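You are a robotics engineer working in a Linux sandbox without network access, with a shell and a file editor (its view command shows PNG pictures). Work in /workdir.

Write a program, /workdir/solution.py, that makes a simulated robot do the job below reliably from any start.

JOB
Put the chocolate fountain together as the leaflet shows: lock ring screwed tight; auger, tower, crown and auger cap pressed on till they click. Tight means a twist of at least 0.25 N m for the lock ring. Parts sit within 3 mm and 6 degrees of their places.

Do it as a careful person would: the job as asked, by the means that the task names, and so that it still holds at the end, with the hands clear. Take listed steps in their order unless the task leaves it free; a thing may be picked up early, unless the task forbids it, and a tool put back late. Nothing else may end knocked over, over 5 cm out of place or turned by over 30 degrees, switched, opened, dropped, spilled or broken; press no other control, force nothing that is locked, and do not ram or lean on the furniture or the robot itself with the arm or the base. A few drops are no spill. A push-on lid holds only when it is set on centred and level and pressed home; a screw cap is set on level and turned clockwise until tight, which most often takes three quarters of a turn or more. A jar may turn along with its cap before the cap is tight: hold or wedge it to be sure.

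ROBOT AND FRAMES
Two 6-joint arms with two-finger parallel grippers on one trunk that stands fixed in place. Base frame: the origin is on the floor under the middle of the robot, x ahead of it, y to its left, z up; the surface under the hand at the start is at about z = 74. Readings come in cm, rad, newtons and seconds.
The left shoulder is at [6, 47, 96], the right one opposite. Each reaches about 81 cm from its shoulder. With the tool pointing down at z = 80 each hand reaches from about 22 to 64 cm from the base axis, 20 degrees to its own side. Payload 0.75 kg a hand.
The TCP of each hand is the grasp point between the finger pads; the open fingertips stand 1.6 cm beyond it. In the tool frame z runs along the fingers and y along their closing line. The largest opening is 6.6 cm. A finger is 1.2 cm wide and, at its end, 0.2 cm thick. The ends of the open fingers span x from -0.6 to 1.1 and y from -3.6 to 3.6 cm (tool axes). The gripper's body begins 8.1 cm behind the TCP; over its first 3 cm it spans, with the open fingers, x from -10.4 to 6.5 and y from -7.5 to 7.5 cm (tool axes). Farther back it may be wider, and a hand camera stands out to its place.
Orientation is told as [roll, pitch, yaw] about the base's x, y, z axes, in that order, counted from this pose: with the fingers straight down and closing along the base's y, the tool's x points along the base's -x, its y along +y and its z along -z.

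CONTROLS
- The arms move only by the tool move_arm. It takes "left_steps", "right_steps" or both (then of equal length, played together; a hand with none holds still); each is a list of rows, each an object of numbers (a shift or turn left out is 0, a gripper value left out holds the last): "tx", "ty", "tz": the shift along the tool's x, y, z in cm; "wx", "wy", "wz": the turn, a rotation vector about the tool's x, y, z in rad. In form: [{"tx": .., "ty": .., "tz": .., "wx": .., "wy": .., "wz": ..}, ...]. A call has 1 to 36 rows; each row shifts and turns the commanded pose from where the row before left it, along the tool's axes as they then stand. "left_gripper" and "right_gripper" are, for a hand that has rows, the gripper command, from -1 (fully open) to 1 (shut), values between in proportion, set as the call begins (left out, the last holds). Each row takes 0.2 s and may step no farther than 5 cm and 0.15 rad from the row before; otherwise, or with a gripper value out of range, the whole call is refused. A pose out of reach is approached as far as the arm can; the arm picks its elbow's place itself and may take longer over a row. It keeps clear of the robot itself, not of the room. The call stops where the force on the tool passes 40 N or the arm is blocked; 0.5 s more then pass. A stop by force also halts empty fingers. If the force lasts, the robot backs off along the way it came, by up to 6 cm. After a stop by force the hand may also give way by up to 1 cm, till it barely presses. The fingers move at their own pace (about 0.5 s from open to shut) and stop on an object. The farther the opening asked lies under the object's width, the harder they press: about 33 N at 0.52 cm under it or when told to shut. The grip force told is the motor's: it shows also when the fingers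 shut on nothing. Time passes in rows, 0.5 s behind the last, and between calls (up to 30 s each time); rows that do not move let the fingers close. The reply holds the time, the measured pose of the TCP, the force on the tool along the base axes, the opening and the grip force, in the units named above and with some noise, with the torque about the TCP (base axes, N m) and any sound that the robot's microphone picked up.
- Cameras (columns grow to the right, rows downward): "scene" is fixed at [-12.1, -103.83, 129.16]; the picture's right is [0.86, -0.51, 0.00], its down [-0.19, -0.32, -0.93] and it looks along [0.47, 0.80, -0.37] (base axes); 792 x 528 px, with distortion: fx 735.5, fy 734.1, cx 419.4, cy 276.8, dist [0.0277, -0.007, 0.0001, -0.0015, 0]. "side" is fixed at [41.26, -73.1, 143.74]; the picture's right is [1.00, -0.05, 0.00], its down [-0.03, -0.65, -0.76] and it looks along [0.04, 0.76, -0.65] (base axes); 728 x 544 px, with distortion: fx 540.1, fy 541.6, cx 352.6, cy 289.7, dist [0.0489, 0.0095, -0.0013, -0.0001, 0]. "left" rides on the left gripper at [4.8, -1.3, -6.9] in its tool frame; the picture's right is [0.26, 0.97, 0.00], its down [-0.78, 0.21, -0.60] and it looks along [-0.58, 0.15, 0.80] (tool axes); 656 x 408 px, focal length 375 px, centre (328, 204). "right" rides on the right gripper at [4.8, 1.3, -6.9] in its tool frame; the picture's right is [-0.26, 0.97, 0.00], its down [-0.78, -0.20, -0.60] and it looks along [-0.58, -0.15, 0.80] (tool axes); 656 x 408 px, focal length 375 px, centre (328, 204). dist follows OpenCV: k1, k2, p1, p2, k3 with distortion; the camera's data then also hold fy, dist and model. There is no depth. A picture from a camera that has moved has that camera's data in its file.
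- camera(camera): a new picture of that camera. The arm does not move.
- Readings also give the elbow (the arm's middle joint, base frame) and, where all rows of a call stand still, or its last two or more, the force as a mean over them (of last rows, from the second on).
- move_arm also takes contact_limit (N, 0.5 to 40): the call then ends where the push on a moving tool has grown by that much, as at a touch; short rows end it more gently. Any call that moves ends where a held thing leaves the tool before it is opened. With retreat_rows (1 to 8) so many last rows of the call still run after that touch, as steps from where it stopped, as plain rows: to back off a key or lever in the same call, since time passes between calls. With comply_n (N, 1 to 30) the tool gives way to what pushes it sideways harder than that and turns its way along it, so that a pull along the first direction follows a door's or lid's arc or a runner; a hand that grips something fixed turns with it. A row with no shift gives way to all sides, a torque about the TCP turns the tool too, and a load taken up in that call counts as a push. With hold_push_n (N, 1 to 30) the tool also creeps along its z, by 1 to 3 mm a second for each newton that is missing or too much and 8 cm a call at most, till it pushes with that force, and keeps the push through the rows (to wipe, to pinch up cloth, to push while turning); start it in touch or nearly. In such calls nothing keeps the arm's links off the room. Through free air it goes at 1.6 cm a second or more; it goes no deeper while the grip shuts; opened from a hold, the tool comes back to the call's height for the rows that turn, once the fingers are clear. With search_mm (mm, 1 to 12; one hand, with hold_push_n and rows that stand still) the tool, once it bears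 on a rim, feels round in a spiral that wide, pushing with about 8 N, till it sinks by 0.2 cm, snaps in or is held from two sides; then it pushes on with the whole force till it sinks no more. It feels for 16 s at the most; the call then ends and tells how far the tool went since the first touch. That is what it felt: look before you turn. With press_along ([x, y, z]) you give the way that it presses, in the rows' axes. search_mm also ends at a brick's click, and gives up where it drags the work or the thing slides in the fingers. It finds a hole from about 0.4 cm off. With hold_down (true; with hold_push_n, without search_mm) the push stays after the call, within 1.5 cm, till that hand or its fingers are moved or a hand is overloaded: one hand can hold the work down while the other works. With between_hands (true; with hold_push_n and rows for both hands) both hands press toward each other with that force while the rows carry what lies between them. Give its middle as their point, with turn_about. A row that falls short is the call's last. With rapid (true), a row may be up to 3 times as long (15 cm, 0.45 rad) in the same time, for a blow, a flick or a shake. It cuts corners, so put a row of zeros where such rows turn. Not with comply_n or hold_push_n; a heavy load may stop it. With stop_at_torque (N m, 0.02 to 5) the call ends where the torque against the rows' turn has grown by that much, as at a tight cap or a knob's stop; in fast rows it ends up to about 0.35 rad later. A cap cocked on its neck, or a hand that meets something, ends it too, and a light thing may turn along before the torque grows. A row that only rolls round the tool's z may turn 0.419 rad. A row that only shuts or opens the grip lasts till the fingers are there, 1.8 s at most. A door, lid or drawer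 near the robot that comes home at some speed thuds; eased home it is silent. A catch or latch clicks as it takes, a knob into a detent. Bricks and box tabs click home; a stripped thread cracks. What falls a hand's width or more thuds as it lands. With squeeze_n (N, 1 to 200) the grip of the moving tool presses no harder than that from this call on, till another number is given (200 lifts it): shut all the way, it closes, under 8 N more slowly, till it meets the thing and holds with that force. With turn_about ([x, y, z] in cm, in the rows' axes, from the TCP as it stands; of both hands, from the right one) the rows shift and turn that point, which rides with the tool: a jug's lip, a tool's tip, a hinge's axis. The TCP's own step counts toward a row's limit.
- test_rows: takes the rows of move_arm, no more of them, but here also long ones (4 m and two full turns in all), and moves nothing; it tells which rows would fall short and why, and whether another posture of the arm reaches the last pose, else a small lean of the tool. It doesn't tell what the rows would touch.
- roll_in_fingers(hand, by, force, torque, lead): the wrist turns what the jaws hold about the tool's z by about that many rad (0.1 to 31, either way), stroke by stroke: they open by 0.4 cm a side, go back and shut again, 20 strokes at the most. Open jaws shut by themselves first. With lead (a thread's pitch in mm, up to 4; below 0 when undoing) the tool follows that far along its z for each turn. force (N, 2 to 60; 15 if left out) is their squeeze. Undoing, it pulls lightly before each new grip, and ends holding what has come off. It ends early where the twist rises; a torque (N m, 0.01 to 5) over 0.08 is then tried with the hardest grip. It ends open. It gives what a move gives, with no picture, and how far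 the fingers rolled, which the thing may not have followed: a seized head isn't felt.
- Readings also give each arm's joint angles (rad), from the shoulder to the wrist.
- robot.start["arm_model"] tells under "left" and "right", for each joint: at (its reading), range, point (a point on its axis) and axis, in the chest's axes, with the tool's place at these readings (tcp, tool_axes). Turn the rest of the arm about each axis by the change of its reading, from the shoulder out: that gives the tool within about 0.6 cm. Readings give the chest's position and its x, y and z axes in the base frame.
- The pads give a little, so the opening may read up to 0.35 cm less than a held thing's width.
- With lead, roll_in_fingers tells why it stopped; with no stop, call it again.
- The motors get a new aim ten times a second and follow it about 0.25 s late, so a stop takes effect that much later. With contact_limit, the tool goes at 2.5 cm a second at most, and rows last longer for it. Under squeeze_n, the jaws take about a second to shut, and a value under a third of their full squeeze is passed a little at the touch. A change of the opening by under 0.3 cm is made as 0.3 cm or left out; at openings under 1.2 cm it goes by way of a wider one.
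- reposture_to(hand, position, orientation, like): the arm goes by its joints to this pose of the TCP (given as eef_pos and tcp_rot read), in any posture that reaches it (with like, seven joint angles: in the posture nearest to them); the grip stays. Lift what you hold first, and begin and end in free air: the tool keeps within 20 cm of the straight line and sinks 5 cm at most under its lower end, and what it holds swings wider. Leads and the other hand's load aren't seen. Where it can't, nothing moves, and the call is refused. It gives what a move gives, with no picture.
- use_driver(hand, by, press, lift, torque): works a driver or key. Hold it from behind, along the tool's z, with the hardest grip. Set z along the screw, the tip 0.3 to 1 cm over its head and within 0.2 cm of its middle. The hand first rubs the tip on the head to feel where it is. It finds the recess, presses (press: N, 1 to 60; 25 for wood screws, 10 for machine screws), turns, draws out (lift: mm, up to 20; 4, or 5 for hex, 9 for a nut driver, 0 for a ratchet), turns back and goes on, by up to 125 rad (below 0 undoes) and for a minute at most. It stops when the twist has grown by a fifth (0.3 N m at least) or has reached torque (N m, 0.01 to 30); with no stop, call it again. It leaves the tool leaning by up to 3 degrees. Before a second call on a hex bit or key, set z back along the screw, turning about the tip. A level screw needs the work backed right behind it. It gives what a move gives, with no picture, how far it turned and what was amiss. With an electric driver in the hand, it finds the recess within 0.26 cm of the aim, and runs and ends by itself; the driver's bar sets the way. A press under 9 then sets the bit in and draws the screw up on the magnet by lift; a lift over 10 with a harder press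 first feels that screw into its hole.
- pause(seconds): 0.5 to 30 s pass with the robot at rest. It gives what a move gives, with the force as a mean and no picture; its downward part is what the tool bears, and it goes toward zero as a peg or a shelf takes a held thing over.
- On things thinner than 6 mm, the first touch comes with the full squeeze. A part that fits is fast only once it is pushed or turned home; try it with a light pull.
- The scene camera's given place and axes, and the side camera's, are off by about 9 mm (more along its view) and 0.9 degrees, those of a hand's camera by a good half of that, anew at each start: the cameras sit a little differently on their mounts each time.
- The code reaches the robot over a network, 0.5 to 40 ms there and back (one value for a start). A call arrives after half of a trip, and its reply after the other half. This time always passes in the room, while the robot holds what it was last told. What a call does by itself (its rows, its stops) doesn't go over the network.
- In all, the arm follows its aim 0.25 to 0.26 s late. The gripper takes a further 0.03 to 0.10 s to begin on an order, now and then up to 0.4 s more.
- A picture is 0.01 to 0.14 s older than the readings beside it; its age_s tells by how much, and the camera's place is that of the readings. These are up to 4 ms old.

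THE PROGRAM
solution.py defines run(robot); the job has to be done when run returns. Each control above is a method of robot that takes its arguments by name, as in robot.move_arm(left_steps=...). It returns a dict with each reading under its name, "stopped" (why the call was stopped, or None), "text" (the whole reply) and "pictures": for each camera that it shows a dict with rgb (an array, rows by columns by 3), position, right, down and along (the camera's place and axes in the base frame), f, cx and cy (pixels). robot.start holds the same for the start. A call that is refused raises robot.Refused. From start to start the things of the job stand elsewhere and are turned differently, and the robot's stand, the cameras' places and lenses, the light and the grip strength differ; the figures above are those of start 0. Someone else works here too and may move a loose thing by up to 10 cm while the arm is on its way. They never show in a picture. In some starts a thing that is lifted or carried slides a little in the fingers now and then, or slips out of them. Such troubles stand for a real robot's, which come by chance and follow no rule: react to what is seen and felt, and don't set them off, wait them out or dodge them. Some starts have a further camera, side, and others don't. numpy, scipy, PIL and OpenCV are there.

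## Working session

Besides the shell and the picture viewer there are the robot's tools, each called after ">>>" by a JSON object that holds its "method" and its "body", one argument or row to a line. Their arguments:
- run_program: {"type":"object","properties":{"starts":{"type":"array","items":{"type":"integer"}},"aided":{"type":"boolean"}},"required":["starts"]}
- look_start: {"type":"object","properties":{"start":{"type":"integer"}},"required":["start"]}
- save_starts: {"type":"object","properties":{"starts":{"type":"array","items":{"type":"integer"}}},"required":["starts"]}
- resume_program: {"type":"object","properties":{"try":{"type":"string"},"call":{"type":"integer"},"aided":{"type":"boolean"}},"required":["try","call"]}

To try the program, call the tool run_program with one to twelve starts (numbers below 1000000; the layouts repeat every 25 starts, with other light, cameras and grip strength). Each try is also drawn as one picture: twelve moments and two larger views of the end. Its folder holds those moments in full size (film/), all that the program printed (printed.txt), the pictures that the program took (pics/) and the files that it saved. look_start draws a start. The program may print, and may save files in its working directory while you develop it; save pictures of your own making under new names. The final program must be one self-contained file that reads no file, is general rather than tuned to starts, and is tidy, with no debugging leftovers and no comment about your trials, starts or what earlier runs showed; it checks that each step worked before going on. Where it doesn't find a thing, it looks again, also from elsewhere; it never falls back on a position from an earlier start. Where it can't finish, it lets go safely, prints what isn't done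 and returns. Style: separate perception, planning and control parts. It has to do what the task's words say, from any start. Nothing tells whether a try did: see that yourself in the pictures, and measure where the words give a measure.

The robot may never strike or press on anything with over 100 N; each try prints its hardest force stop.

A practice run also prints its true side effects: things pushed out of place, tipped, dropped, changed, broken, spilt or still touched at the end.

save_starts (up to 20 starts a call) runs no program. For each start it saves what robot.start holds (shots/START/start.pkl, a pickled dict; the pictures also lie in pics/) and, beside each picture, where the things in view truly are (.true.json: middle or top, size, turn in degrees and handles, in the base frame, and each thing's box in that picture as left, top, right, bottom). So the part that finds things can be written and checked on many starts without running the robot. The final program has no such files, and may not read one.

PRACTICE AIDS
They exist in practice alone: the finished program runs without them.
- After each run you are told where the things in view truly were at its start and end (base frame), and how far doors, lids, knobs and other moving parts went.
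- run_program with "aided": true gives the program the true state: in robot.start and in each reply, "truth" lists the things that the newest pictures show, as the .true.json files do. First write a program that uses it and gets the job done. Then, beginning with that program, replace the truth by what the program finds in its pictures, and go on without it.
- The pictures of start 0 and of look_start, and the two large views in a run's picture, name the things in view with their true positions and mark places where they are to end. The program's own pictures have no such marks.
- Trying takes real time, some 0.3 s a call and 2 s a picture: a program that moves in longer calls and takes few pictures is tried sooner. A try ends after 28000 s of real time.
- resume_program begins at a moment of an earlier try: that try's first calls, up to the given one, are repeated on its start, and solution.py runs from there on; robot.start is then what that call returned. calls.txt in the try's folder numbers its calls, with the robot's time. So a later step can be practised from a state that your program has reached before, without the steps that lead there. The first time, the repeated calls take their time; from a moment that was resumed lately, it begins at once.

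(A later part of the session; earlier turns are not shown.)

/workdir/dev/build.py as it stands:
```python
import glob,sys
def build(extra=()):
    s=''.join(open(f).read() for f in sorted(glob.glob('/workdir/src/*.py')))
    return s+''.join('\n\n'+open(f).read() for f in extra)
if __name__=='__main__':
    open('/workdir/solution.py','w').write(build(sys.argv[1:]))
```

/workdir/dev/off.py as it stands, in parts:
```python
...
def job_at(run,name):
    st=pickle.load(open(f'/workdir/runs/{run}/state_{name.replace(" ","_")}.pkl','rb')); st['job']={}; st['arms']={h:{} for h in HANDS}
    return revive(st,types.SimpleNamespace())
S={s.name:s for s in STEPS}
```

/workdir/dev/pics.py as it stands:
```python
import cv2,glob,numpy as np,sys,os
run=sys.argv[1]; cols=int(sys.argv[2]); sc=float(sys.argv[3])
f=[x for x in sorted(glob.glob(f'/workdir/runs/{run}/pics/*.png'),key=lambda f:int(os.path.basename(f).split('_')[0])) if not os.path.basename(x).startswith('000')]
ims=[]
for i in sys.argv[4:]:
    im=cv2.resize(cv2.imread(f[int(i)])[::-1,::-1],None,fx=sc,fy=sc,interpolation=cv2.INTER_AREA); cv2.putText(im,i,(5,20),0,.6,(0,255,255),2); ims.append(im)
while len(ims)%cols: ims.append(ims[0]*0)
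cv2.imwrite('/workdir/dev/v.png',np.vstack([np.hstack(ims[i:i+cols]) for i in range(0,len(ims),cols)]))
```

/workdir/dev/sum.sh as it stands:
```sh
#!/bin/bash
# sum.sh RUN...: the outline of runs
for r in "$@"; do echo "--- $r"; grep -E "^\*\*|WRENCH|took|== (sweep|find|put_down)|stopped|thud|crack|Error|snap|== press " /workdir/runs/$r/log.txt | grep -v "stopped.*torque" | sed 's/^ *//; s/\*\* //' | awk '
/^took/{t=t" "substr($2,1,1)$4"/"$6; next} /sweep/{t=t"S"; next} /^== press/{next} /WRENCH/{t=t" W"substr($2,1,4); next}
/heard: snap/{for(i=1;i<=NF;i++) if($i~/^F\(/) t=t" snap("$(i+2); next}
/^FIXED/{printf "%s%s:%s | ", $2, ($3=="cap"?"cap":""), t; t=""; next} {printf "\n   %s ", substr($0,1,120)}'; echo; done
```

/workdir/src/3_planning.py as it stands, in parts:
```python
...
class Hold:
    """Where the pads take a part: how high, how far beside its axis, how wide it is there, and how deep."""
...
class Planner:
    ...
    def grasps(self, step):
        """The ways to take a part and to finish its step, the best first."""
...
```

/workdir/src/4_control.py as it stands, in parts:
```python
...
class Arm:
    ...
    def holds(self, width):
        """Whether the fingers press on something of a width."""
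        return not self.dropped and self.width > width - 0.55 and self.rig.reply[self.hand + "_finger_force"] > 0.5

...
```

View /workdir/dev/v.png

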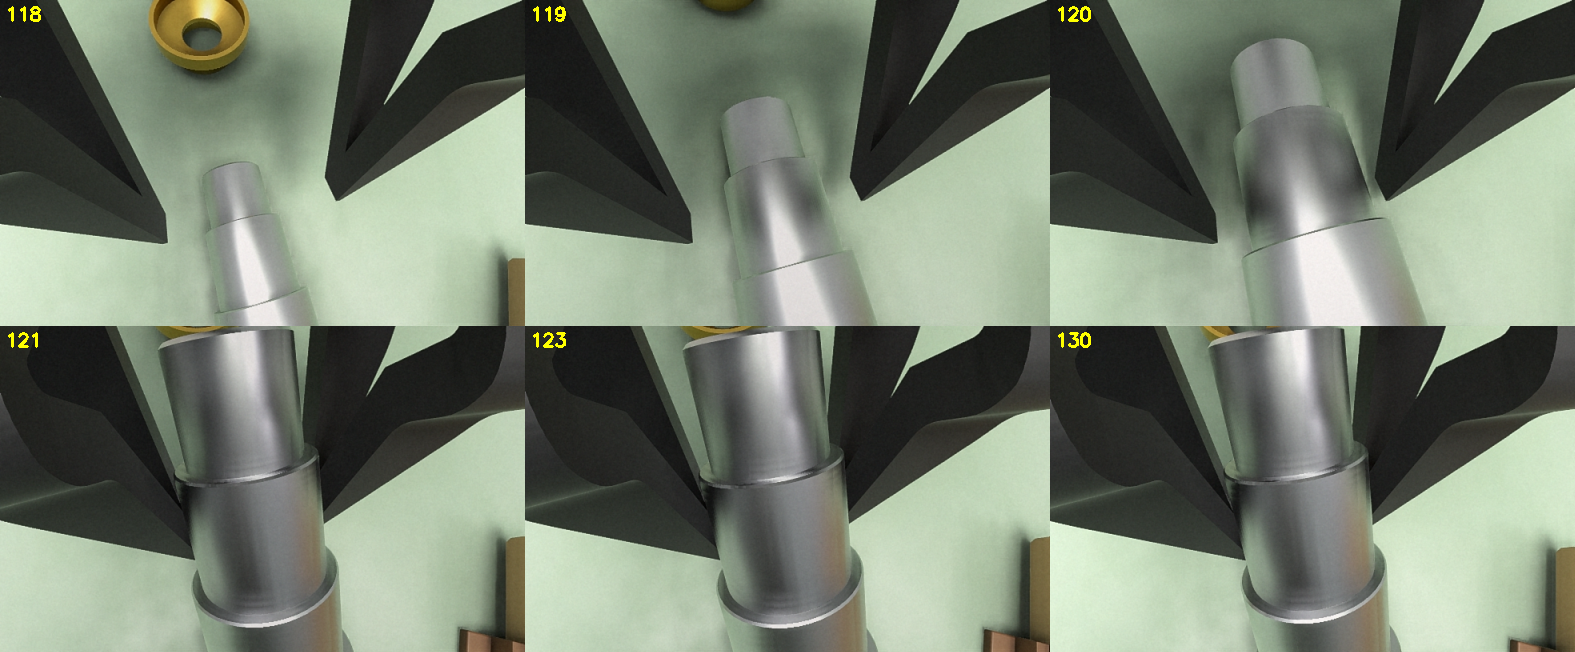

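```bash
cd /workdir/runs; for r in 01[5-9]_* 02*; do [ -f $r/log.txt ] && awk -v r=$r '/== take tower/{t=1} t&&/took/{tk=$0; getline; w=$0; sub(/.* w /,"",w); getline; getline; getline; print r, tk, "w", w, $0; t=0}' $r/log.txt; done | cut -c1-160
```

```text
016_start0     took right tilt -75 cost 0.9 local (0.13 0.04 -0.03 -172.79 0.47 46.75) w == bring tower   File "solution.py", line 1753, in run
018_start0     took right tilt -75 cost 0.9 local (0.11 -0.00 -0.18 173.11 0.23 -45.79) w == bring tower REFUSED reposture_to it found no way there; nothing mov
019_start0     took right tilt -75 cost 0.9 local (-0.12 0.01 -0.13 173.06 -0.03 -45.46) w == bring tower   #15 t=381.2 repo r0 (47.33 3.94 115.94) F(-0 2 -3) T
023_start1     took right tilt 90 cost 0.3 w == bring tower REFUSED reposture_to it found no way there; nothing moved
023_start2     took right tilt 65 cost 0.2 w == bring tower REFUSED reposture_to it found no way there; nothing moved
023_start3     took right tilt 65 cost 0.3 w == bring tower   #298 t=361.5 repo r0 (46.56 0.28 120.11) F(1 -1 -4) T0.00 w 3.47 31.5
023_start4     took right tilt 90 cost 0.5 w == bring tower   #320 t=385.9 repo r0 (31.59 0.56 122.13) F(6 10 6) T0.01 w 3.3 28.4
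024_start1     took right tilt 90 cost 0.3 w 3.46 32.9   #292 P114 r tower:0.91/222 
024_start5     took right tilt 90 cost 0.3 w 3.31 33.3   #380 P140 r tower:0.86/221 
025_start10     took right tilt 75 cost 0.0 w 3.42 26.8   #336 P133 r tower:0.24/241 NOT ['tower']
025_start10     took right tilt 75 cost 0.0 w 3.42 27.4   #403 P163 r tower:0.93/242 
025_start11     took right tilt 75 cost 0.2 w 3.44 33.3   #389 P131 r tower:0.39/312 NOT ['tower']
025_start11     took right tilt 75 cost 0.2 w 3.44 33.1   #416 P139 r tower:0.84/279 
025_start6     took right tilt 75 cost 0.0 w 3.37 33.2   #320 P121 r tower:0.34/281 NOT ['tower']
025_start6     took right tilt 75 cost 0.0 w 3.42 33.0   #346 P130 r tower:0.41/286 NOT ['tower']
025_start6     took right tilt 75 cost 0.0 w 3.42 32.6   #373 P140 r tower:0.36/283 NOT ['tower']
025_start6     took right tilt 75 cost 0.0 w 3.44 32.7   #399 P149 r tower:0.51/309 NOT ['tower']
025_start7     took right tilt 65 cost 1.6 w 3.44 32.4   #302 P114 r tower:0.93/317 
025_start8     took right tilt -90 cost 3.2 w 4.07 33.4   #338 P118 r tower:0.94/469 
025_start9     took right tilt 90 cost 1.2 w 3.31 31.0   #289 P112 r tower:0.89/244 
```

```bash
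cd /workdir/runs; grep -B14 -A6 "left the tool" 025_start7/log.txt | cut -c1-190; echo ------; grep -B8 -A3 "left the tool" 025_start8/log.txt | cut -c1-190;  echo ------; grep -B8 -A3 "left the tool" 025_start9/log.txt | cut -c1-190
```

```text
  #438 t=490.4 repo r0 (50.17 -15.46 90.67) F(5 5 -4) T0.01 w 6.57 0.1
  #439 t=491.5 repo r0 (49.70 -17.44 82.21) F(2 -1 3) T0.01 w 6.57 0.0
  #440 P180 r medium tier:0.77/208 small tier:0.87/126 crown:0.80/187 
  #441 t=492.8 move r3 (51.88 -16.01 79.69) F(-4 -4 2) T-0.07 w 6.57 0.0
  #442 P181 r medium tier:0.70/263 small tier:0.86/88 crown:0.71/126 
  #443 t=493.7 move r1 (51.90 -16.00 79.69) F(-5 -3 3) T-0.07 w 6.57 0.0
  #444 t=494.6 move r2 (53.62 -15.15 78.03) F(-5 -4 4) T0.03 w 6.57 0.1
  #445 P182 r medium tier:0.69/329 small tier:1.00/29 crown:0.91/44 
  #446 t=495.7 move r1 (53.43 -15.03 78.02) F(2 2 -4) T0.02 w 6.57 0.2
  #447 t=496.4 move r1 (53.57 -15.07 78.24) F(5 2 -1) T0.00 w 6.57 0.0
    settled True (-0.13 0.05 -0.06) (-0.0 0.2) q (35 41 104 9 -17 -10)
    took right tilt 50 cost 0.0
  #448 t=497.9 move r1 (53.58 -15.10 78.29) F(2 1 -0) T-0.01 w 4.25 32.6
== bring medium tier
  #449 t=499.9 move r5 (53.49 -15.15 82.48) F(1 0 -1) T0.02 w 0.0 25.8 stopped in row 5 (right hand): the held thing left the tool; the commanded pose is now the measured one
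** SAID medium tier: the right arm was stopped
== recover medium tier
  #450 t=501.0 move r1 (53.51 -15.17 82.48) F(1 -0 -0) T-0.01 w 6.35 0.1
  #451 t=502.5 move r5 (50.06 -17.40 87.41) F(6 2 -4) T-0.01 w 6.35 0.0
== mount medium tier
== find medium tier
------
  #497 t=520.0 move r3 (32.42 -28.05 78.79) F(1 1 1) T-0.05 w 5.74 0.0
  #498 P196 r small tier:0.82/267 
  #499 t=521.3 move r3 (32.42 -30.05 77.26) F(0 2 2) T-0.03 w 5.74 0.1
  #500 P197 r small tier:0.78/352 
    settled True (-0.04 -0.06 -0.08) (0.2 -0.1) q (50 41 103 -28 79 158)
    took right tilt 50 cost 0.8
  #501 t=522.8 move r1 (32.43 -30.12 77.23) F(2 6 6) T-0.10 w 3.59 32.3
== bring small tier
  #502 t=524.8 move r5 (32.27 -30.19 81.92) F(2 2 -1) T0.02 w 0.0 25.3 stopped in row 5 (right hand): the held thing left the tool; the commanded pose is now the measured one
** SAID small tier: the right arm was stopped
== recover small tier
  #503 t=525.9 move r1 (32.27 -30.19 81.92) F(1 2 0) T0.00 w 5.68 0.1
--
  #515 t=540.8 move r3 (31.11 -29.26 77.11) F(1 2 2) T-0.04 w 5.68 0.2
  #516 P202 r small tier:0.76/357 
    settled True (-0.02 -0.10 0.08) (-0.0 -0.0) q (52 41 103 -26 80 160)
    took right tilt 50 cost 0.8
  #517 t=542.3 move r1 (31.07 -29.38 77.22) F(-0 2 7) T0.10 w 3.59 32.8
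== bring small tier
  #518 t=543.8 move r5 (30.96 -29.53 82.17) F(3 5 -3) T0.02 w 3.59 32.3
  #519 P203 r small tier:0.72/280 
  #520 t=547.4 repo r0 (45.64 -2.15 108.65) F(6 4 3) T0.04 w 0.0 25.6 heard: thud stopped (right hand): the held thing left the tool; the commanded pose is now the measured one
** SAID small tier: the small tier has slipped out of the fingers
== recover small tier
  #521 t=549.0 move r1 (45.59 -2.18 108.34) F(3 5 0) T-0.07 w 5.76 0.1
------
  #405 P167 r medium tier:0.73/331 
  #406 t=450.0 move r1 (55.20 -0.51 77.86) F(4 2 -3) T0.06 w 6.61 0.0
  #407 t=450.9 move r1 (54.90 -0.49 77.65) F(-3 -2 -1) T-0.05 w 6.61 0.0
  #408 t=451.6 move r1 (55.12 -0.47 77.82) F(3 1 -2) T0.06 w 6.61 0.0
    settled True (-0.07 0.04 -0.11) (-0.2 -0.1) q (39 56 68 65 16 -76)
    took right tilt 50 cost 0.2
  #409 t=453.0 move r1 (55.12 -0.45 77.85) F(-1 1 -0) T0.01 w 4.22 30.5
== bring medium tier
  #410 t=455.0 move r5 (55.10 -0.50 82.51) F(-2 -2 -1) T0.01 w 0.0 24.5 stopped in row 5 (right hand): the held thing left the tool; the commanded pose is now the measured one
** SAID medium tier: the right arm was stopped
== recover medium tier
  #411 t=456.1 move r1 (55.17 -0.40 82.64) F(-1 0 1) T-0.07 w 6.38 0.1
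```

```bash
cd /workdir/runs; grep -H "left the tool" */log.txt | cut -c1-140; echo; cd ../dev; ./sum.sh 025_start6 025_start7 025_start8 025_start9 025_start10 025_start11 024_start1 024_start5 2>&1 | cut -c1-330
```

```text
022_start2/log.txt:  #155 t=145.9 move l1 (51.01 5.43 85.31) F(8 -7 1) T0.06 w 3.83 0.1 stopped in row 1 (left hand): the held thing left th
023_start1/log.txt:  #541 t=582.5 move r4 (33.83 2.41 95.85) F(-2 -3 3) T-0.06 w 3.46 33.2 stopped in row 4 (right hand): the held thing lef
023_start2/log.txt:  #459 t=501.8 repo r0 (53.00 -13.76 91.49) F(1 -0 1) T0.10 w 0.0 25.9 stopped (right hand): the held thing left the tool
024_start5/log.txt:  #323 t=394.6 move l4 (37.60 15.75 92.93) F(0 0 -2) T0.02 w 0.0 25.6 stopped in row 4 (left hand): the held thing left t
024_start8/log.txt:  #261 t=307.1 move l1 (51.67 6.13 84.72) F(-1 0 1) T0.23 w 3.52 33.2 stopped in row 1 (left hand): the held thing left t
025_start7/log.txt:  #449 t=499.9 move r5 (53.49 -15.15 82.48) F(1 0 -1) T0.02 w 0.0 25.8 stopped in row 5 (right hand): the held thing left
025_start8/log.txt:  #502 t=524.8 move r5 (32.27 -30.19 81.92) F(2 2 -1) T0.02 w 0.0 25.3 stopped in row 5 (right hand): the held thing left
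025_start8/log.txt:  #520 t=547.4 repo r0 (45.64 -2.15 108.65) F(6 4 3) T0.04 w 0.0 25.6 heard: thud stopped (right hand): the held thing le
025_start9/log.txt:  #410 t=455.0 move r5 (55.10 -0.50 82.51) F(-2 -2 -1) T0.01 w 0.0 24.5 stopped in row 5 (right hand): the held thing lef

--- 025_start6
basin: l0/0.0 | sealing: l24/1.6SSSS | lock: l16/0.0 l8/1.7 W0.66 | auger: l90/0.0 snap(23) | 
   SAID tower: the tower is not seen between the fingers 
   == find tower 
   SAID tower: the tower is not seen between the fingers 
   == find tower 
   SAID tower: the tower is not seen between the fingers 
   == find tower tower: r75/0.0 r75/0.0 r75/0.0 r75/0.0 snap(17) | large: r55/0.5 | medium: r50/0.0S | small: r45/0.4S | crown: r45/0.1 l20/0.4 snap(21) | augercap: l20/0.0 l20/0.4 snap(20) | 
   SAID The fountain is put together. 
--- 025_start7
basin: l10/0.0 | sealing: l30/6.2S | lock: l8/0.0 l0/1.2 W0.67 | auger: l75/0.0 snap(14) | tower: r65/1.6 snap(17) | large: r55/0.2SS | 
   #449 t=499.9 move r5 (53.49 -15.15 82.48) F(1 0 -1) T0.02 w 0.0 25.8 stopped in row 5 (right hand): the held thing left  
   SAID medium tier: the right arm was stopped 
   == find medium tier medium: r50/0.0 r50/0.0 | small: r40/0.0 | crown: r50/1.4 l12/0.2 snap(16) | augercap: l20/0.0S l20/0.4 snap(17) | 
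   SAID The fountain is put together. 
--- 025_start8
basin: l10/0.0 | sealing: l16/0.0 | lock: l24/0.0 l24/3.2 W0.45 | auger: l90/0.0 snap(23) | tower: r-90/3.2 snap(18) | large: l55/0.1 | medium: r55/0.3S | 
   #502 t=524.8 move r5 (32.27 -30.19 81.92) F(2 2 -1) T0.02 w 0.0 25.3 stopped in row 5 (right hand): the held thing left  
   SAID small tier: the right arm was stopped 
   == find small tier 
   #520 t=547.4 repo r0 (45.64 -2.15 108.65) F(6 4 3) T0.04 w 0.0 25.6 heard: thud stopped (right hand): the held thing lef 
   SAID small tier: the small tier has slipped out of the fingers 
   == find small tier small: r50/0.8 r50/0.8 r50/0.7 | crown: r50/0.5 l28/0.7 snap(24) | augercap: l30/0.0 l28/0.7 snap(13) | 
   SAID The fountain is put together. 
--- 025_start9
basin: l0/0.0 | sealing: l0/0.0 | lock: l30/0.8 l0/1.2 W0.73 | auger: l15/0.0 snap(14) | tower: r90/1.2 snap(17) | large: r55/0.2 | 
   #410 t=455.0 move r5 (55.10 -0.50 82.51) F(-2 -2 -1) T0.01 w 0.0 24.5 stopped in row 5 (right hand): the held thing left 
   SAID medium tier: the right arm was stopped 
   == find medium tier medium: r50/0.2 r50/0.2 | small: r30/0.3S | crown: r40/0.0 l12/0.1 snap(21) | augercap: l10/0.0 l12/0.1 snap(24) | 
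   SAID The fountain is put together. 
--- 025_start10
basin: l10/0.0 | 
   SAID sealing ring: the fingers have missed the sealing ring 
   == find sealing ring sealing: l16/0.1 l0/0.1 | lock: l30/1.5S l0/1.2 W0.75 | auger: l90/0.0 snap(21) | 
   == find tower 
   SAID tower: the tower is not seen between the fingers 
   == find tower 
   SAID tower: the tower is nowhere to be seen 
   == find tower tower: r75/0.0 r75/0.0 snap(18) | large: r55/0.2 | medium: r50/0.0 | small: r30/0.2 | crown: r40/0.0 l12/0.1 snap(20) | augercap: l30/0.0S l12/0.1 snap(19) | 
   SAID The fountain is put together. 
--- 025_start11
basin: l30/0.0 | sealing: l24/1.1 | lock: l24/0.4 l30/4.8 W0.33 W0.38 | auger: l45/0.0 snap(21) | 
   SAID tower: the tower is not seen between the fingers 
   == find tower tower: r75/0.2 r75/0.2 snap(25) | large: r55/0.2 | medium: r50/0.0S | small: r45/0.1S | crown: r45/0.0 l36/1.2 snap(24) | augercap: l40/0.2 l36/1.2 snap(20) | 
   SAID The fountain is put together. 
--- 024_start1
basin: l10/0.0 | sealing: l30/3.3 | lock: l35/3.3 l8/1.2 W0.61 | auger: l60/0.0S snap(18) | tower: r90/0.3 snap(26) | large: r55/0.3 | medium: r50/0.0 | small: r45/0.1 | crown: r45/0.7 l12/0.1 snap(22) | augercap: l10/0.0 l12/0.1 snap(22) | 
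   SAID The fountain is put together. 
--- 024_start5
basin: l30/0.0 | sealing: l16/0.0 | lock: l0/0.0 l0/1.2 W0.60 | 
   #270 t=337.5 move l4 (38.73 14.52 98.14) F(-0 0 1) T-0.05 w 1.22 32.6 stopped in row 4 (left hand): the force on the too 
   SAID auger: the auger is not where it should be 
   == put_down auger 
   #323 t=394.6 move l4 (37.60 15.75 92.93) F(0 0 -2) T0.02 w 0.0 25.6 stopped in row 4 (left hand): the held thing left th 
   SAID auger: the auger has slipped out of the fingers 
   == find auger 
   SAID auger: the auger is not home 
   SAID auger: the auger is not where it was 
   == find auger auger: l75/0.0 l90/0.9 l60/0.0 snap(23) | tower: r90/0.3S snap(18) | large: r55/0.4 | medium: r50/0.0 | small: r40/2.1 | crown: r45/0.2S l12/0.1 snap(22) | 
   SAID auger cap: the auger cap is not home augercap: l20/0.0 l12/0.1 snap(22) l20/0.4 | 
   SAID The fountain is put together. 
```

```bash
cd /workdir/dev; python pics.py 025_start8 3 0.8 197 202 203 204 210 211; sed -n '/#520 /,/FIXED small/p' ../runs/025_start8/log.txt | grep -E "P[0-9]|==|took|\*\*" | head -30 | cut -c1-170
```

```text
** SAID small tier: the small tier has slipped out of the fingers
== recover small tier
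== mount small tier
== find small tier
  #525 P204 l base:0.92/25 basin:0.82/201 large tier:0.92/53 medium tier:0.83/69 tower:0.85/46 crown:0.61/115 
  #529 P205 r base:0.91/33 basin:0.84/188 (disturbed) large tier:0.92/49 medium tier:0.90/106 tower:0.76/41 crown:0.72/82 
  #532 P206 l base:0.63/46 basin:0.89/245 large tier:0.88/59 medium tier:0.69/58 crown:0.68/88 
  #535 P207 r base:0.74/50 basin:0.80/208 large tier:0.90/82 medium tier:0.98/47 
  #538 P208 l 
  #540 P209 l auger cap:1.00/26 
  #542 P210 l basin:0.79/34 auger cap:1.00/26 
  #544 P211 l basin:0.74/39 auger cap:1.00/28 
  #546 P212 l basin:0.82/173 large tier:0.89/45 medium tier:0.75/93 auger cap:1.00/26 
  #548 P213 l base:0.81/27 basin:0.60/104 large tier:0.70/27 
  #550 P214 l auger cap:1.00/26 
  #552 P215 l basin:0.69/26 auger cap:0.96/26 NOT ['basin']
  #554 P216 r crown:0.72/74 
  #556 P217 r small tier:0.97/161 crown:0.68/149 
== take small tier
  #559 P218 r small tier:0.86/198 
  #561 P219 r small tier:0.83/264 
  #563 P220 r small tier:0.79/348 
    took right tilt 50 cost 0.7
== bring small tier
  #567 P221 r small tier:0.74/281 
== watch left 2.303772206776536
  #571 P222 r small tier:0.62/241 
  #572 P223 l medium tier:0.85/110 small tier:0.66/138 tower:0.78/128 auger:0.78/41 
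  #574 P224 r small tier:0.67/258 
  #575 P225 l medium tier:0.85/110 small tier:0.65/63 tower:0.76/129 auger:0.89/37 
```

View /workdir/dev/v.png

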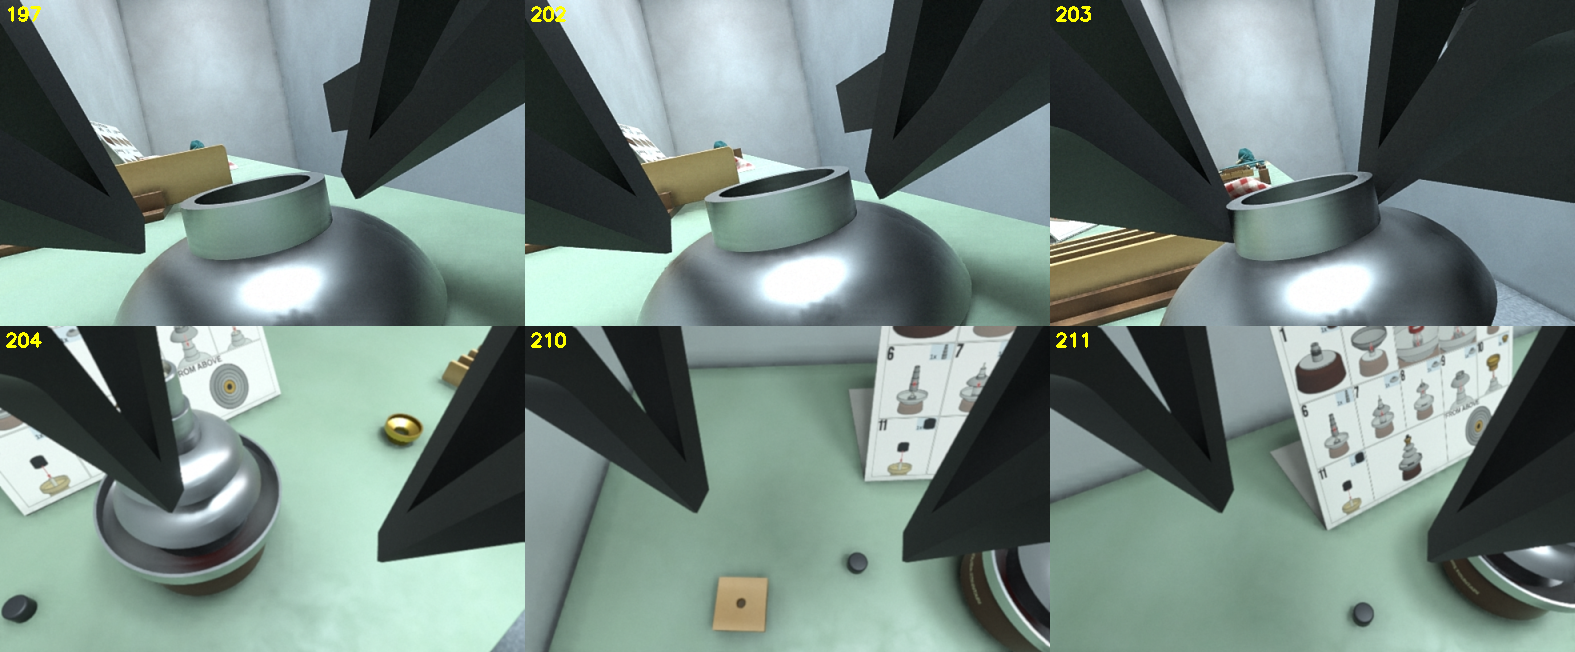

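```bash
cd /workdir/runs; for r in 023_start* 024_start* 025_start*; do echo "--- $r"; awk '/== (take|bring|thread|set_down|press|let_go|screw|find|survey)/{ph=$2" "$3} /disturbed/{n=split($0,a," "); for(i=1;i<=n;i++) if(a[i]=="(disturbed)") printf "%s[%s %s %s]; ", a[2], ph, (a[i-1]~/^(tier|ring|cap)/? a[i-2]:""), a[i-1]} END{print ""}' $r/log.txt | sed 's/:[0-9.]*\/[0-9]*//g' | cut -c1-900; done; grep -B6 "#459 t" 023_start2/log.txt | cut -c1-150
```

```text
--- 023_start1
P31[set_down basin  basin]; P40[bring sealing sealing ring]; P42[bring sealing  base]; P61[bring lock  base]; P66[thread lock lock ring]; P76[screw lock  basin]; P77[screw lock  base]; P78[screw lock  basin]; P87[screw lock  base]; P87[screw lock lock ring]; P90[take auger  auger]; P91[take auger  auger]; P97[bring auger  basin]; P97[bring auger  auger]; P98[thread auger  auger]; P99[thread auger  auger]; P104[thread auger  auger]; P107[press auger  auger]; P116[bring tower  tower]; P117[bring tower  tower]; P118[bring tower  basin]; P128[thread tower  auger]; P134[thread tower  tower]; P136[thread tower  base]; P137[thread tower  tower]; P139[press tower  tower]; P151[thread large large tier]; P160[thread large large tier]; P163[set_down large large tier]; P164[set_down large large tier]; P176[thread medium medium tier]; P185[set_down medium medium tier]; P215[bring crown  crown]; P216[
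--- 023_start2
P24[thread basin  base]; P25[thread basin  base]; P25[thread basin  basin]; P26[thread basin  basin]; P46[thread sealing  base]; P46[thread sealing sealing ring]; P47[thread sealing sealing ring]; P48[thread sealing sealing ring]; P79[screw lock  base]; P80[screw lock lock ring]; P84[screw lock lock ring]; P86[screw lock lock ring]; P88[screw lock lock ring]; P90[screw lock lock ring]; P90[screw lock sealing ring]; P92[screw lock lock ring]; P92[screw lock sealing ring]; P94[screw lock  base]; P94[screw lock sealing ring]; P102[bring auger  auger]; P113[press auger  auger]; P114[press auger  auger]; P115[let_go auger  auger]; P134[thread tower  auger]; P143[thread tower  basin]; P146[press tower  tower]; P164[thread large large tier]; P167[thread large large tier]; P168[thread large large tier]; P169[thread large large tier]; P170[set_down large large tier]; P171[set_down large large tie
--- 023_start3
P27[thread basin  base]; P28[thread basin  basin]; P31[set_down basin  basin]; P42[bring sealing  base]; P46[thread sealing sealing ring]; P47[thread sealing sealing ring]; P48[thread sealing sealing ring]; P52[let_go sealing  basin]; P77[screw lock  base]; P77[screw lock lock ring]; P78[screw lock  basin]; P78[screw lock lock ring]; P79[screw lock sealing ring]; P86[screw lock sealing ring]; P87[screw lock  base]; P95[bring auger  auger]; P99[thread auger  auger]; P102[thread auger  base]; P106[thread auger  auger]; P108[press auger  auger]; P115[bring tower  tower]; P135[thread tower  base]; P136[thread tower  tower]; P140[press tower  tower]; P141[press tower lock ring]; P142[let_go tower  auger]; P143[let_go tower  tower]; P151[bring large large tier]; P152[thread large large tier]; P158[thread large large tier]; P161[thread large large tier]; P162[thread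 large large tier]; P163[thre
--- 023_start4
(disturbed)[survey   auger]; P28[thread basin  base]; P29[thread basin  basin]; P40[bring sealing  base]; P40[bring sealing sealing ring]; P41[bring sealing sealing ring]; P42[bring sealing  basin]; P43[thread sealing  base]; P48[thread sealing sealing ring]; P67[bring lock  basin]; P69[bring lock  base]; P74[thread lock  base]; P74[thread lock lock ring]; P75[thread lock  base]; P75[thread lock lock ring]; P76[thread lock  base]; P85[screw lock  base]; P105[bring auger  base]; P105[bring auger  basin]; P105[bring auger  auger]; P106[thread auger  basin]; P106[thread auger  auger]; P107[thread auger  base]; P107[thread auger  auger]; P108[thread auger  auger]; P109[thread auger  basin]; P113[press auger  auger]; P121[bring tower  tower]; P134[thread tower  base]; P134[thread tower  auger]; P142[thread tower  base]; P142[thread tower  tower]; P145[press tower  tower]; P153[bring large lar
--- 024_start1
P31[set_down basin  basin]; P39[bring sealing sealing ring]; P53[let_go sealing sealing ring]; P61[bring lock  base]; P66[thread lock  base]; P87[screw lock  base]; P90[take auger  auger]; P91[take auger  auger]; P95[bring auger  auger]; P99[thread auger  auger]; P100[thread auger  auger]; P102[thread auger  base]; P104[thread auger  auger]; P105[thread auger  auger]; P106[thread auger  auger]; P107[press auger  auger]; P108[press auger  auger]; P118[bring tower  basin]; P120[thread tower  basin]; P137[thread tower  tower]; P139[press tower  tower]; P140[press tower lock ring]; P141[let_go tower  auger]; P151[thread large large tier]; P160[thread large large tier]; P163[set_down large large tier]; P164[set_down large large tier]; P215[bring crown  crown]; P216[bring crown  crown]; P224[thread crown  crown]; P227[let_go crown  auger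]; 
--- 024_start5
large[survey   crown]; P17[take basin  basin]; P17[take basin lock ring]; P18[take basin  basin]; P29[thread basin  basin]; P31[set_down basin  basin]; P40[bring sealing sealing ring]; P42[bring sealing  basin]; P46[thread sealing sealing ring]; P47[thread sealing sealing ring]; P54[take lock lock ring]; P66[thread lock  basin]; P67[thread lock  base]; P104[thread auger  auger]; P114[bring auger  auger]; P127[take auger  auger]; P129[take auger  auger]; P144[bring tower  basin]; P154[thread tower  base]; P154[thread tower  basin]; P154[thread tower  tower]; P155[thread tower  tower]; P156[thread tower  tower]; P157[thread tower  tower]; P158[thread tower  tower]; P159[thread tower  base]; P159[thread tower  basin]; P159[thread tower  tower]; P160[thread tower  tower]; P162[thread tower  tower]; P163[thread tower  tower]; P163[thread tower lock ring]; P164[thread tower  tower]; P165[threa
--- 024_start6
P31[set_down basin  basin]; P40[bring sealing sealing ring]; P41[bring sealing sealing ring]; P44[thread sealing  base]; P44[thread sealing sealing ring]; P45[thread sealing  base]; P45[thread sealing sealing ring]; P46[thread sealing sealing ring]; P48[thread sealing  base]; P57[set_down sealing  base]; P70[thread lock  base]; P70[thread lock lock ring]; P71[thread lock  base]; P71[thread lock lock ring]; P73[thread lock  base]; P74[thread lock  base]; P82[screw lock  base]; P106[thread auger  base]; P110[thread auger  auger]; P113[thread auger  auger]; P118[thread auger  auger]; P120[thread auger  auger]; P125[thread auger  auger]; P127[thread auger  auger]; P129[thread auger  basin]; P129[thread auger  auger]; P134[thread auger  auger]; P136[thread auger  auger]; P137[press auger  auger]; P138[press auger  base]; P143[find auger  base]; 
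--- 024_start7
P18[take basin  base]; P21[bring basin  base]; P23[bring basin  base]; P26[thread basin  basin]; P40[bring sealing sealing ring]; P42[bring sealing  base]; P43[thread sealing  base]; P44[thread sealing  base]; P44[thread sealing sealing ring]; P46[thread sealing  base]; P47[thread sealing sealing ring]; P48[thread sealing  base]; P87[screw lock  base]; 
--- 024_start8
cap[survey   auger]; large[survey   auger]; P20[bring basin  basin]; P31[set_down basin  basin]; P40[bring sealing sealing ring]; P46[thread sealing sealing ring]; P47[thread sealing sealing ring]; P48[thread sealing sealing ring]; P61[bring lock  base]; P62[thread lock  basin]; P78[screw lock lock ring]; P78[screw lock sealing ring]; P80[screw lock lock ring]; P81[screw lock  base]; P81[screw lock lock ring]; P82[screw lock lock ring]; P84[screw lock lock ring]; P85[screw lock  base]; P85[screw lock lock ring]; P86[screw lock lock ring]; P87[screw lock  base]; P88[screw lock lock ring]; P89[screw lock  base]; P89[screw lock lock ring]; P90[screw lock  base]; P90[screw lock lock ring]; P93[screw lock  base]; P93[screw lock lock ring]; P95[let_go lock lock ring]; P101[screw lock  base]; P101[screw lock lock ring]; P103[screw lock  base]; 
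--- 025_start10
(disturbed)[survey   auger]; P31[set_down basin  basin]; P47[bring sealing sealing ring]; P48[thread sealing sealing ring]; P65[bring lock  base]; P68[thread lock lock ring]; P72[thread lock lock ring]; P73[thread lock lock ring]; P74[thread lock lock ring]; P75[thread lock sealing ring]; P84[screw lock  base]; P85[screw lock sealing ring]; P86[screw lock  base]; P86[screw lock sealing ring]; P102[bring auger  auger]; P121[find tower  basin]; P122[find tower  basin]; P146[find tower  basin]; P165[bring tower  tower]; P185[thread tower  base]; P185[thread tower  basin]; P188[press tower  tower]; P196[bring large large tier]; P200[thread large large tier]; P201[thread large large tier]; P202[thread large large tier]; P206[thread large large tier]; P212[set_down large large tier]; P213[set_down large  basin]; P220[bring medium medium tier]; P224[thread medium medium tier]; P225[thread mediu
--- 025_start11
(disturbed)[survey   auger]; tier[survey  medium tier]; basin[survey  large tier]; (disturbed)[survey   base]; (disturbed)[survey   tower]; basin[survey   basin]; basin[survey  lock ring]; basin[survey  sealing ring]; P31[set_down basin  basin]; P40[bring sealing sealing ring]; P41[bring sealing sealing ring]; P43[thread sealing  base]; P46[thread sealing sealing ring]; P48[thread sealing sealing ring]; P59[bring lock lock ring]; P78[screw lock  base]; P79[screw lock lock ring]; P81[screw lock lock ring]; P82[screw lock  base]; P83[screw lock lock ring]; P85[screw lock lock ring]; P87[screw lock lock ring]; P88[screw lock  base]; P89[screw lock lock ring]; P91[screw lock lock ring]; P93[screw lock lock ring]; P95[screw lock lock ring]; P97[screw lock lock ring]; P99[screw lock sealing ring]; P100[screw lock  base]; P100[screw lock lock ring]; P101[screw lock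  base]; P101[screw lock seali
--- 025_start6
P31[set_down basin  basin]; P40[bring sealing sealing ring]; P41[bring sealing sealing ring]; P42[bring sealing  base]; P42[bring sealing sealing ring]; P43[thread sealing  base]; P44[thread sealing  base]; P44[thread sealing sealing ring]; P45[thread sealing  base]; P45[thread sealing sealing ring]; P48[thread sealing  base]; P61[let_go sealing  base]; P61[let_go sealing  basin]; P68[bring lock  basin]; P71[thread lock  base]; P71[thread lock  basin]; P72[thread lock  base]; P72[thread lock lock ring]; P73[thread lock  base]; P73[thread lock lock ring]; P74[thread lock  basin]; P75[thread lock  base]; P76[thread lock  basin]; P79[let_go lock  base]; P84[screw lock  base]; P86[screw lock  basin]; P104[bring auger  base]; P106[bring auger  basin]; P108[thread auger  base]; P108[thread auger  auger]; P109[thread auger  auger]; P111[thread auger  base]; P144[find tower  basin]; P152[bring t
--- 025_start7
P18[take basin  base]; P21[bring basin  base]; P22[bring basin  basin]; P23[bring basin  basin]; P28[thread basin  base]; P29[thread basin  base]; P30[thread basin  base]; P31[set_down basin  basin]; P45[thread sealing  base]; P45[thread sealing sealing ring]; P46[thread sealing  basin]; P50[thread sealing sealing ring]; P63[bring lock  base]; P79[screw lock  base]; P89[screw lock  base]; P99[bring auger  basin]; P115[bring tower  tower]; P140[press tower lock ring]; P141[let_go tower  auger]; P150[bring large large tier]; P152[thread large large tier]; P156[thread large large tier]; P160[thread large large tier]; P161[thread large large tier]; P161[thread large  tower]; P162[thread large  basin]; P164[thread large large tier]; P165[set_down large  tower]; P166[set_down large  basin]; P167[thread large  tower]; P168[thread large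  basin]; P169[thread large  tower]; P170[thread large large
--- 025_start8
P20[bring basin  basin]; P31[set_down basin  basin]; P40[bring sealing sealing ring]; P42[bring sealing  base]; P43[thread sealing  base]; P44[thread sealing  base]; P44[thread sealing sealing ring]; P49[thread sealing sealing ring]; P50[set_down sealing sealing ring]; P52[let_go sealing  basin]; P61[bring lock  base]; P62[thread lock  base]; P62[thread lock  basin]; P69[let_go lock sealing ring]; P70[let_go lock  base]; P71[take lock sealing ring]; P72[take lock  base]; P78[screw lock lock ring]; P80[screw lock lock ring]; P82[screw lock lock ring]; P84[screw lock lock ring]; P86[screw lock lock ring]; P88[screw lock lock ring]; P89[screw lock  basin]; P90[screw lock lock ring]; P91[screw lock  base]; P92[screw lock lock ring]; P93[screw lock  base]; P119[bring tower  tower]; P140[thread tower  base]; P140[thread tower  basin]; P141[thread tower  tower]; P147[take large  crown]; P151[br
--- 025_start9
P31[set_down basin  basin]; P42[bring sealing  base]; P42[bring sealing sealing ring]; P46[thread sealing sealing ring]; P47[thread sealing sealing ring]; P66[thread lock lock ring]; P135[thread tower  tower]; P137[press tower  tower]; P145[bring large large tier]; P146[bring large large tier]; P147[bring large large tier]; P148[bring large  basin]; P149[thread large large tier]; P150[thread large large tier]; P151[thread large large tier]; P158[thread large large tier]; P161[set_down large large tier]; P162[set_down large large tier]; P174[bring medium medium tier]; P177[bring medium medium tier]; P187[thread medium large tier]; P187[thread medium  tower]; P188[set_down medium medium tier]; P189[set_down medium large tier]; P207[thread small small tier]; P209[thread small small tier]; P219[bring crown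  crown]; P232[let_go crown  auger]; P250[thread auger small tier]; P250[thread auger a
    settled True (-0.01 0.00 -0.00) (-0.1 -0.1) q (31 34 119 -3 -22 1)
  #456 t=498.6 move r1 (49.00 -20.87 77.40) F(-4 -2 5) T0.00 w 4.26 33.1
    took right tilt 50 cost 0.2
== bring medium tier
  #457 t=500.1 move r5 (48.94 -21.00 82.31) F(4 4 -6) T0.01 w 4.26 33.4
  #458 P177 r medium tier:0.68/255 
  #459 t=501.8 repo r0 (53.00 -13.76 91.49) F(1 -0 1) T0.10 w 0.0 25.9 stopped (right hand): the held thing left the tool; the commanded pose is now t
```

```bash
cd /workdir/dev; cat off.py ed.py resume.py cover.py; ls ../runs/025_start6
```

```text
"""offline job from a saved state"""
import sys,io,pickle,types
from build import build
mod=types.ModuleType('sol'); sys.modules['sol']=mod; G=mod.__dict__; G.update(OFFLINE=1,sys=sys)
exec(compile(build(['/workdir/dev/rec.py']),'sol','exec'),G)
globals().update({k:v for k,v in G.items() if not k.startswith('__')})
def job_at(run,name):
    st=pickle.load(open(f'/workdir/runs/{run}/state_{name.replace(" ","_")}.pkl','rb')); st['job']={}; st['arms']={h:{} for h in HANDS}
    return revive(st,types.SimpleNamespace())
S={s.name:s for s in STEPS}
def sub(f,a,b):
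    f={'B':'1_base','P':'2_perception','L':'3_planning','C':'4_control','J':'5_job'}.get(f,f); f=f if '/' in f else f'/workdir/src/{f}.py'
    s=open(f).read(); assert s.count(a)==1,(f,a,s.count(a)); open(f,'w').write(s.replace(a,b))
def between(f,a,b,new):
    f={'B':'1_base','P':'2_perception','L':'3_planning','C':'4_control','J':'5_job'}.get(f,f); f=f if '/' in f else f'/workdir/src/{f}.py'
    s=open(f).read(); assert s.count(a)==1,(f,a,s.count(a)); i=s.index(a); j=s.index(b,i) if b else len(s); open(f,'w').write(s[:i]+new+s[j:])
import sys,pickle,base64,zlib,re
from build import build
run,name=sys.argv[1:3]; b=open(f'/workdir/runs/{run}/state_{name.replace(" ","_")}.pkl','rb').read(); t=pickle.loads(b)['reply']['t']
s=build(['/workdir/dev/rec.py']+sys.argv[3:])+f'\nrestore({base64.b64encode(zlib.compress(b))!r},{name!r})\n'
open('/workdir/solution.py','w').write(s)
print(t,[l for l in open(f'/workdir/runs/{run}/calls.txt') if abs(float(re.findall(r'[\d.]+(?= s)',l)[0])-t)<.6] if 0 else '')
for l in open(f'/workdir/runs/{run}/calls.txt'):
    m=re.search(r'(\d+\.\d+)',l)
    if m and abs(float(m.group(1))-t)<0.9: print(l.rstrip()[:100])
"""cover.py: grasp coverage on synthetic scenes"""
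from off import *
import time
w=sys.stdout.write
job=job_at('024_start7','basin'); m=job.model; sc=job.scene; P=job.planner
m.state[:]=0; sc.terrain.heights[:]=0; sc.terrain.field=None
def scene(step,base):
    m.parents.clear(); m.place('base',None,frame([*base,TABLE]),np.zeros((6,6)))
    for s in STEPS[:STEPS.index(step)]: m.place(s.name,'base',m.pose(s.host)@frame(Z*s.seat),np.zeros((6,6)))
names=sys.argv[1:] or list(S)
for n in names:
    step=S[n]; w(n+'\n')
    spots={'tower':[((x,y),yaw) for x,y in ((34,-20),(34,-40),(50,-30),(66,-30),(70,-36)) for yaw in range(0,360,45)]}.get(n,[((x,y),0) for x,y in ((29,8),(29,45),(33,58),(62,0),(67,0),(70,0),(70,20),(74,25),(72,45),(76,45),(79,45))])
    for base in ((34,10),(54,0)):
        scene(step,base); out=[]
        for (x,y),yaw in spots:
            pose=frame([x,y,TABLE+0.5*(n=='auger')]) if n!='tower' else shifted(resting_poses(n,False)[yaw//10],[x,y,0])
            if np.hypot(x-base[0],y-base[1])<11+SHAPES[n].radius: out.append('   .   '); continue
            m.place(n,None,pose,np.zeros((6,6))); g=P.grasps(step); k=' '
            if not g: g=P.shifts(step); k='*'
            out.append('%s%s%3.0f/%-2.0f'%(k,g[0].hand[0],np.degrees(g[0].tilt),g[0].cost) if g else ' NONE  ')
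        w(f'  {base} '+' '.join(o+('\n           ' if n=='tower' and i%8==7 else '') for i,o in enumerate(out))+'\n'); sys.stdout.flush()
calls.txt
film
film.png
log.pkl
log.txt
moves.pkl
pics
printed.txt
solution.py
state_auger.pkl
state_auger_cap.pkl
state_basin.pkl
state_crown.pkl
state_large_tier.pkl
state_lock_ring.pkl
state_medium_tier.pkl
state_sealing_ring.pkl
state_small_tier.pkl
state_tower.pkl
```

```bash
cd /workdir/dev; cp -r ../src ../src_v3; cat > g1.py <<'E'
from off import *
import dataclasses
w=sys.stdout.write
for run in ('025_start6','025_start7','025_start8','025_start9','025_start10','025_start11','024_start1','024_start5'):
    job=job_at(run,'tower'); P=job.planner; w(run+'\n')
    for hold in (Hold(5.0,4.16,1.1),Hold(5.9,4.16,1.1),Hold(6.7,4.16,1.1),Hold(8.4,3.52,1.1),Hold(9.1,3.52,1.1)):
        g=P.grasps(dataclasses.replace(S['tower'],holds=(hold,)))
        w(f'   {hold.height} '+' '.join('%s%.0f/%.1f'%(x.hand[0],np.degrees(x.tilt),x.cost) for x in g[:6])+'\n')
    for n,top in (('large tier',3.5),('medium tier',3.1),('small tier',2.7)):
        job=job_at(run,n); P=job.planner; h=S[n].holds[0]
        for hold in (h,Hold(top,h.width,1.0)):
            g=P.grasps(dataclasses.replace(S[n],holds=(hold,)))
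            w(f'   {n} {hold.height} '+' '.join('%s%.0f/%.1f'%(x.hand[0],np.degrees(x.tilt),x.cost) for x in g[:6])+'\n')
    sys.stdout.flush()
E
time python g1.py
```

```text
025_start6
   5.0 r-75/1.5 r65/1.6 r-60/2.4 r-90/3.8
   5.9 r65/0.2 r-75/1.6 r-90/2.0 r-60/3.1 r75/8.9
   6.7 r65/0.3 r75/1.0 r-75/1.6 r-90/2.0 r-60/4.4
   8.4 r75/0.0 r90/1.5 r-75/1.7 r-90/2.0 r65/3.0
   9.1 r75/0.0 r90/0.3 r-75/1.7 r-90/2.0
   large tier 3.1 r55/0.5 l55/0.9 r50/0.9 l50/1.1 r60/1.1 r45/1.7
   large tier 3.5 r55/0.9 r60/1.0 r50/1.3 l55/1.3 l50/1.7 r45/2.0
   medium tier 2.7 r50/0.0 r45/0.3 r55/0.3 r40/1.9
   medium tier 3.1 r50/0.1 r55/0.2 r45/0.7 r40/2.7
   small tier 2.33 r45/0.4 r50/0.4 r40/1.1
   small tier 2.7 r50/0.4 r45/0.5 r40/1.4
025_start7
   5.0 r55/3.3 r-75/3.4 r65/4.2 r-60/4.3 r-90/5.3
   5.9 r55/2.2 r65/2.3 r-75/3.4 r-90/3.6 r-60/3.9 r75/5.2
   6.7 r55/2.2 r65/2.2 r75/3.1 r-75/3.4 r-90/3.6 r-60/3.9
   8.4 r65/1.7 r75/1.7 r55/2.2 r-75/2.8 r90/3.2 r-60/3.2
   9.1 r65/1.6 r75/1.7 r90/1.9 r55/2.2 r-60/2.7 r-75/2.8
   large tier 3.1 r55/0.2 r50/0.6 r60/0.9 r45/1.2 l45/2.3 l50/2.7
   large tier 3.5 r55/0.6 r60/0.7 r50/1.0 r45/1.5 l50/2.9 l45/2.9
   medium tier 2.7 r50/0.0 r45/0.2 r55/0.3 r40/0.9 r35/1.9
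   medium tier 3.1 r50/0.1 r55/0.2 r45/0.6 r40/1.6 r35/2.6
   small tier 2.33 r40/0.0 r45/0.0 r50/0.0 r30/0.8
   small tier 2.7 r40/0.0 r45/0.0 r50/0.0 r30/1.0
025_start8
   5.0 r-90/4.4 r-75/5.2
   5.9 r-90/3.2
   6.7 r-90/3.2
   8.4 r-90/3.5 r90/3.9
   9.1 r90/3.3 r-90/3.8
   large tier 3.1 l55/0.1 r55/0.2 l50/0.6 l60/0.8 r50/0.8 l45/1.2
   large tier 3.5 r55/0.4 l55/0.5 l60/0.7 r60/1.0 l50/1.0 l45/1.5
   medium tier 2.7 r55/0.3 r50/0.4
   medium tier 3.1 r55/0.2 r50/0.7
   small tier 2.33 r50/0.8
   small tier 2.7 r50/1.0
025_start9
   5.0 r-90/6.0
   5.9 r-90/4.3
   6.7 r-90/4.4
   8.4 r90/1.5 r-90/5.0
   9.1 r90/1.2 r-90/4.5
   large tier 3.1 r55/0.2 r50/0.7 r60/0.8 r45/1.1 l45/2.4
   large tier 3.5 r55/0.6 r60/0.7 r50/1.1 r45/1.5 l45/2.8 l50/4.0
   medium tier 2.7 r50/0.2 r45/0.3 r55/0.6 r40/0.8 r35/2.0
   medium tier 3.1 r50/0.3 r55/0.5 r45/0.7 r40/1.4 r35/2.4
   small tier 2.33 r30/0.3 r40/0.4 r45/0.4 r50/0.4
   small tier 2.7 r40/0.4 r45/0.4 r50/0.4 r30/0.5
025_start10Traceback (most recent call last):
  File "/workdir/dev/g1.py", line 7, in <module>
    g=P.grasps(dataclasses.replace(S['tower'],holds=(hold,)))
  File "sol", line 1332, in grasps
KeyError: 'tower'

real	0m38.671s
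user	0m38.459s
sys	0m0.287s
```

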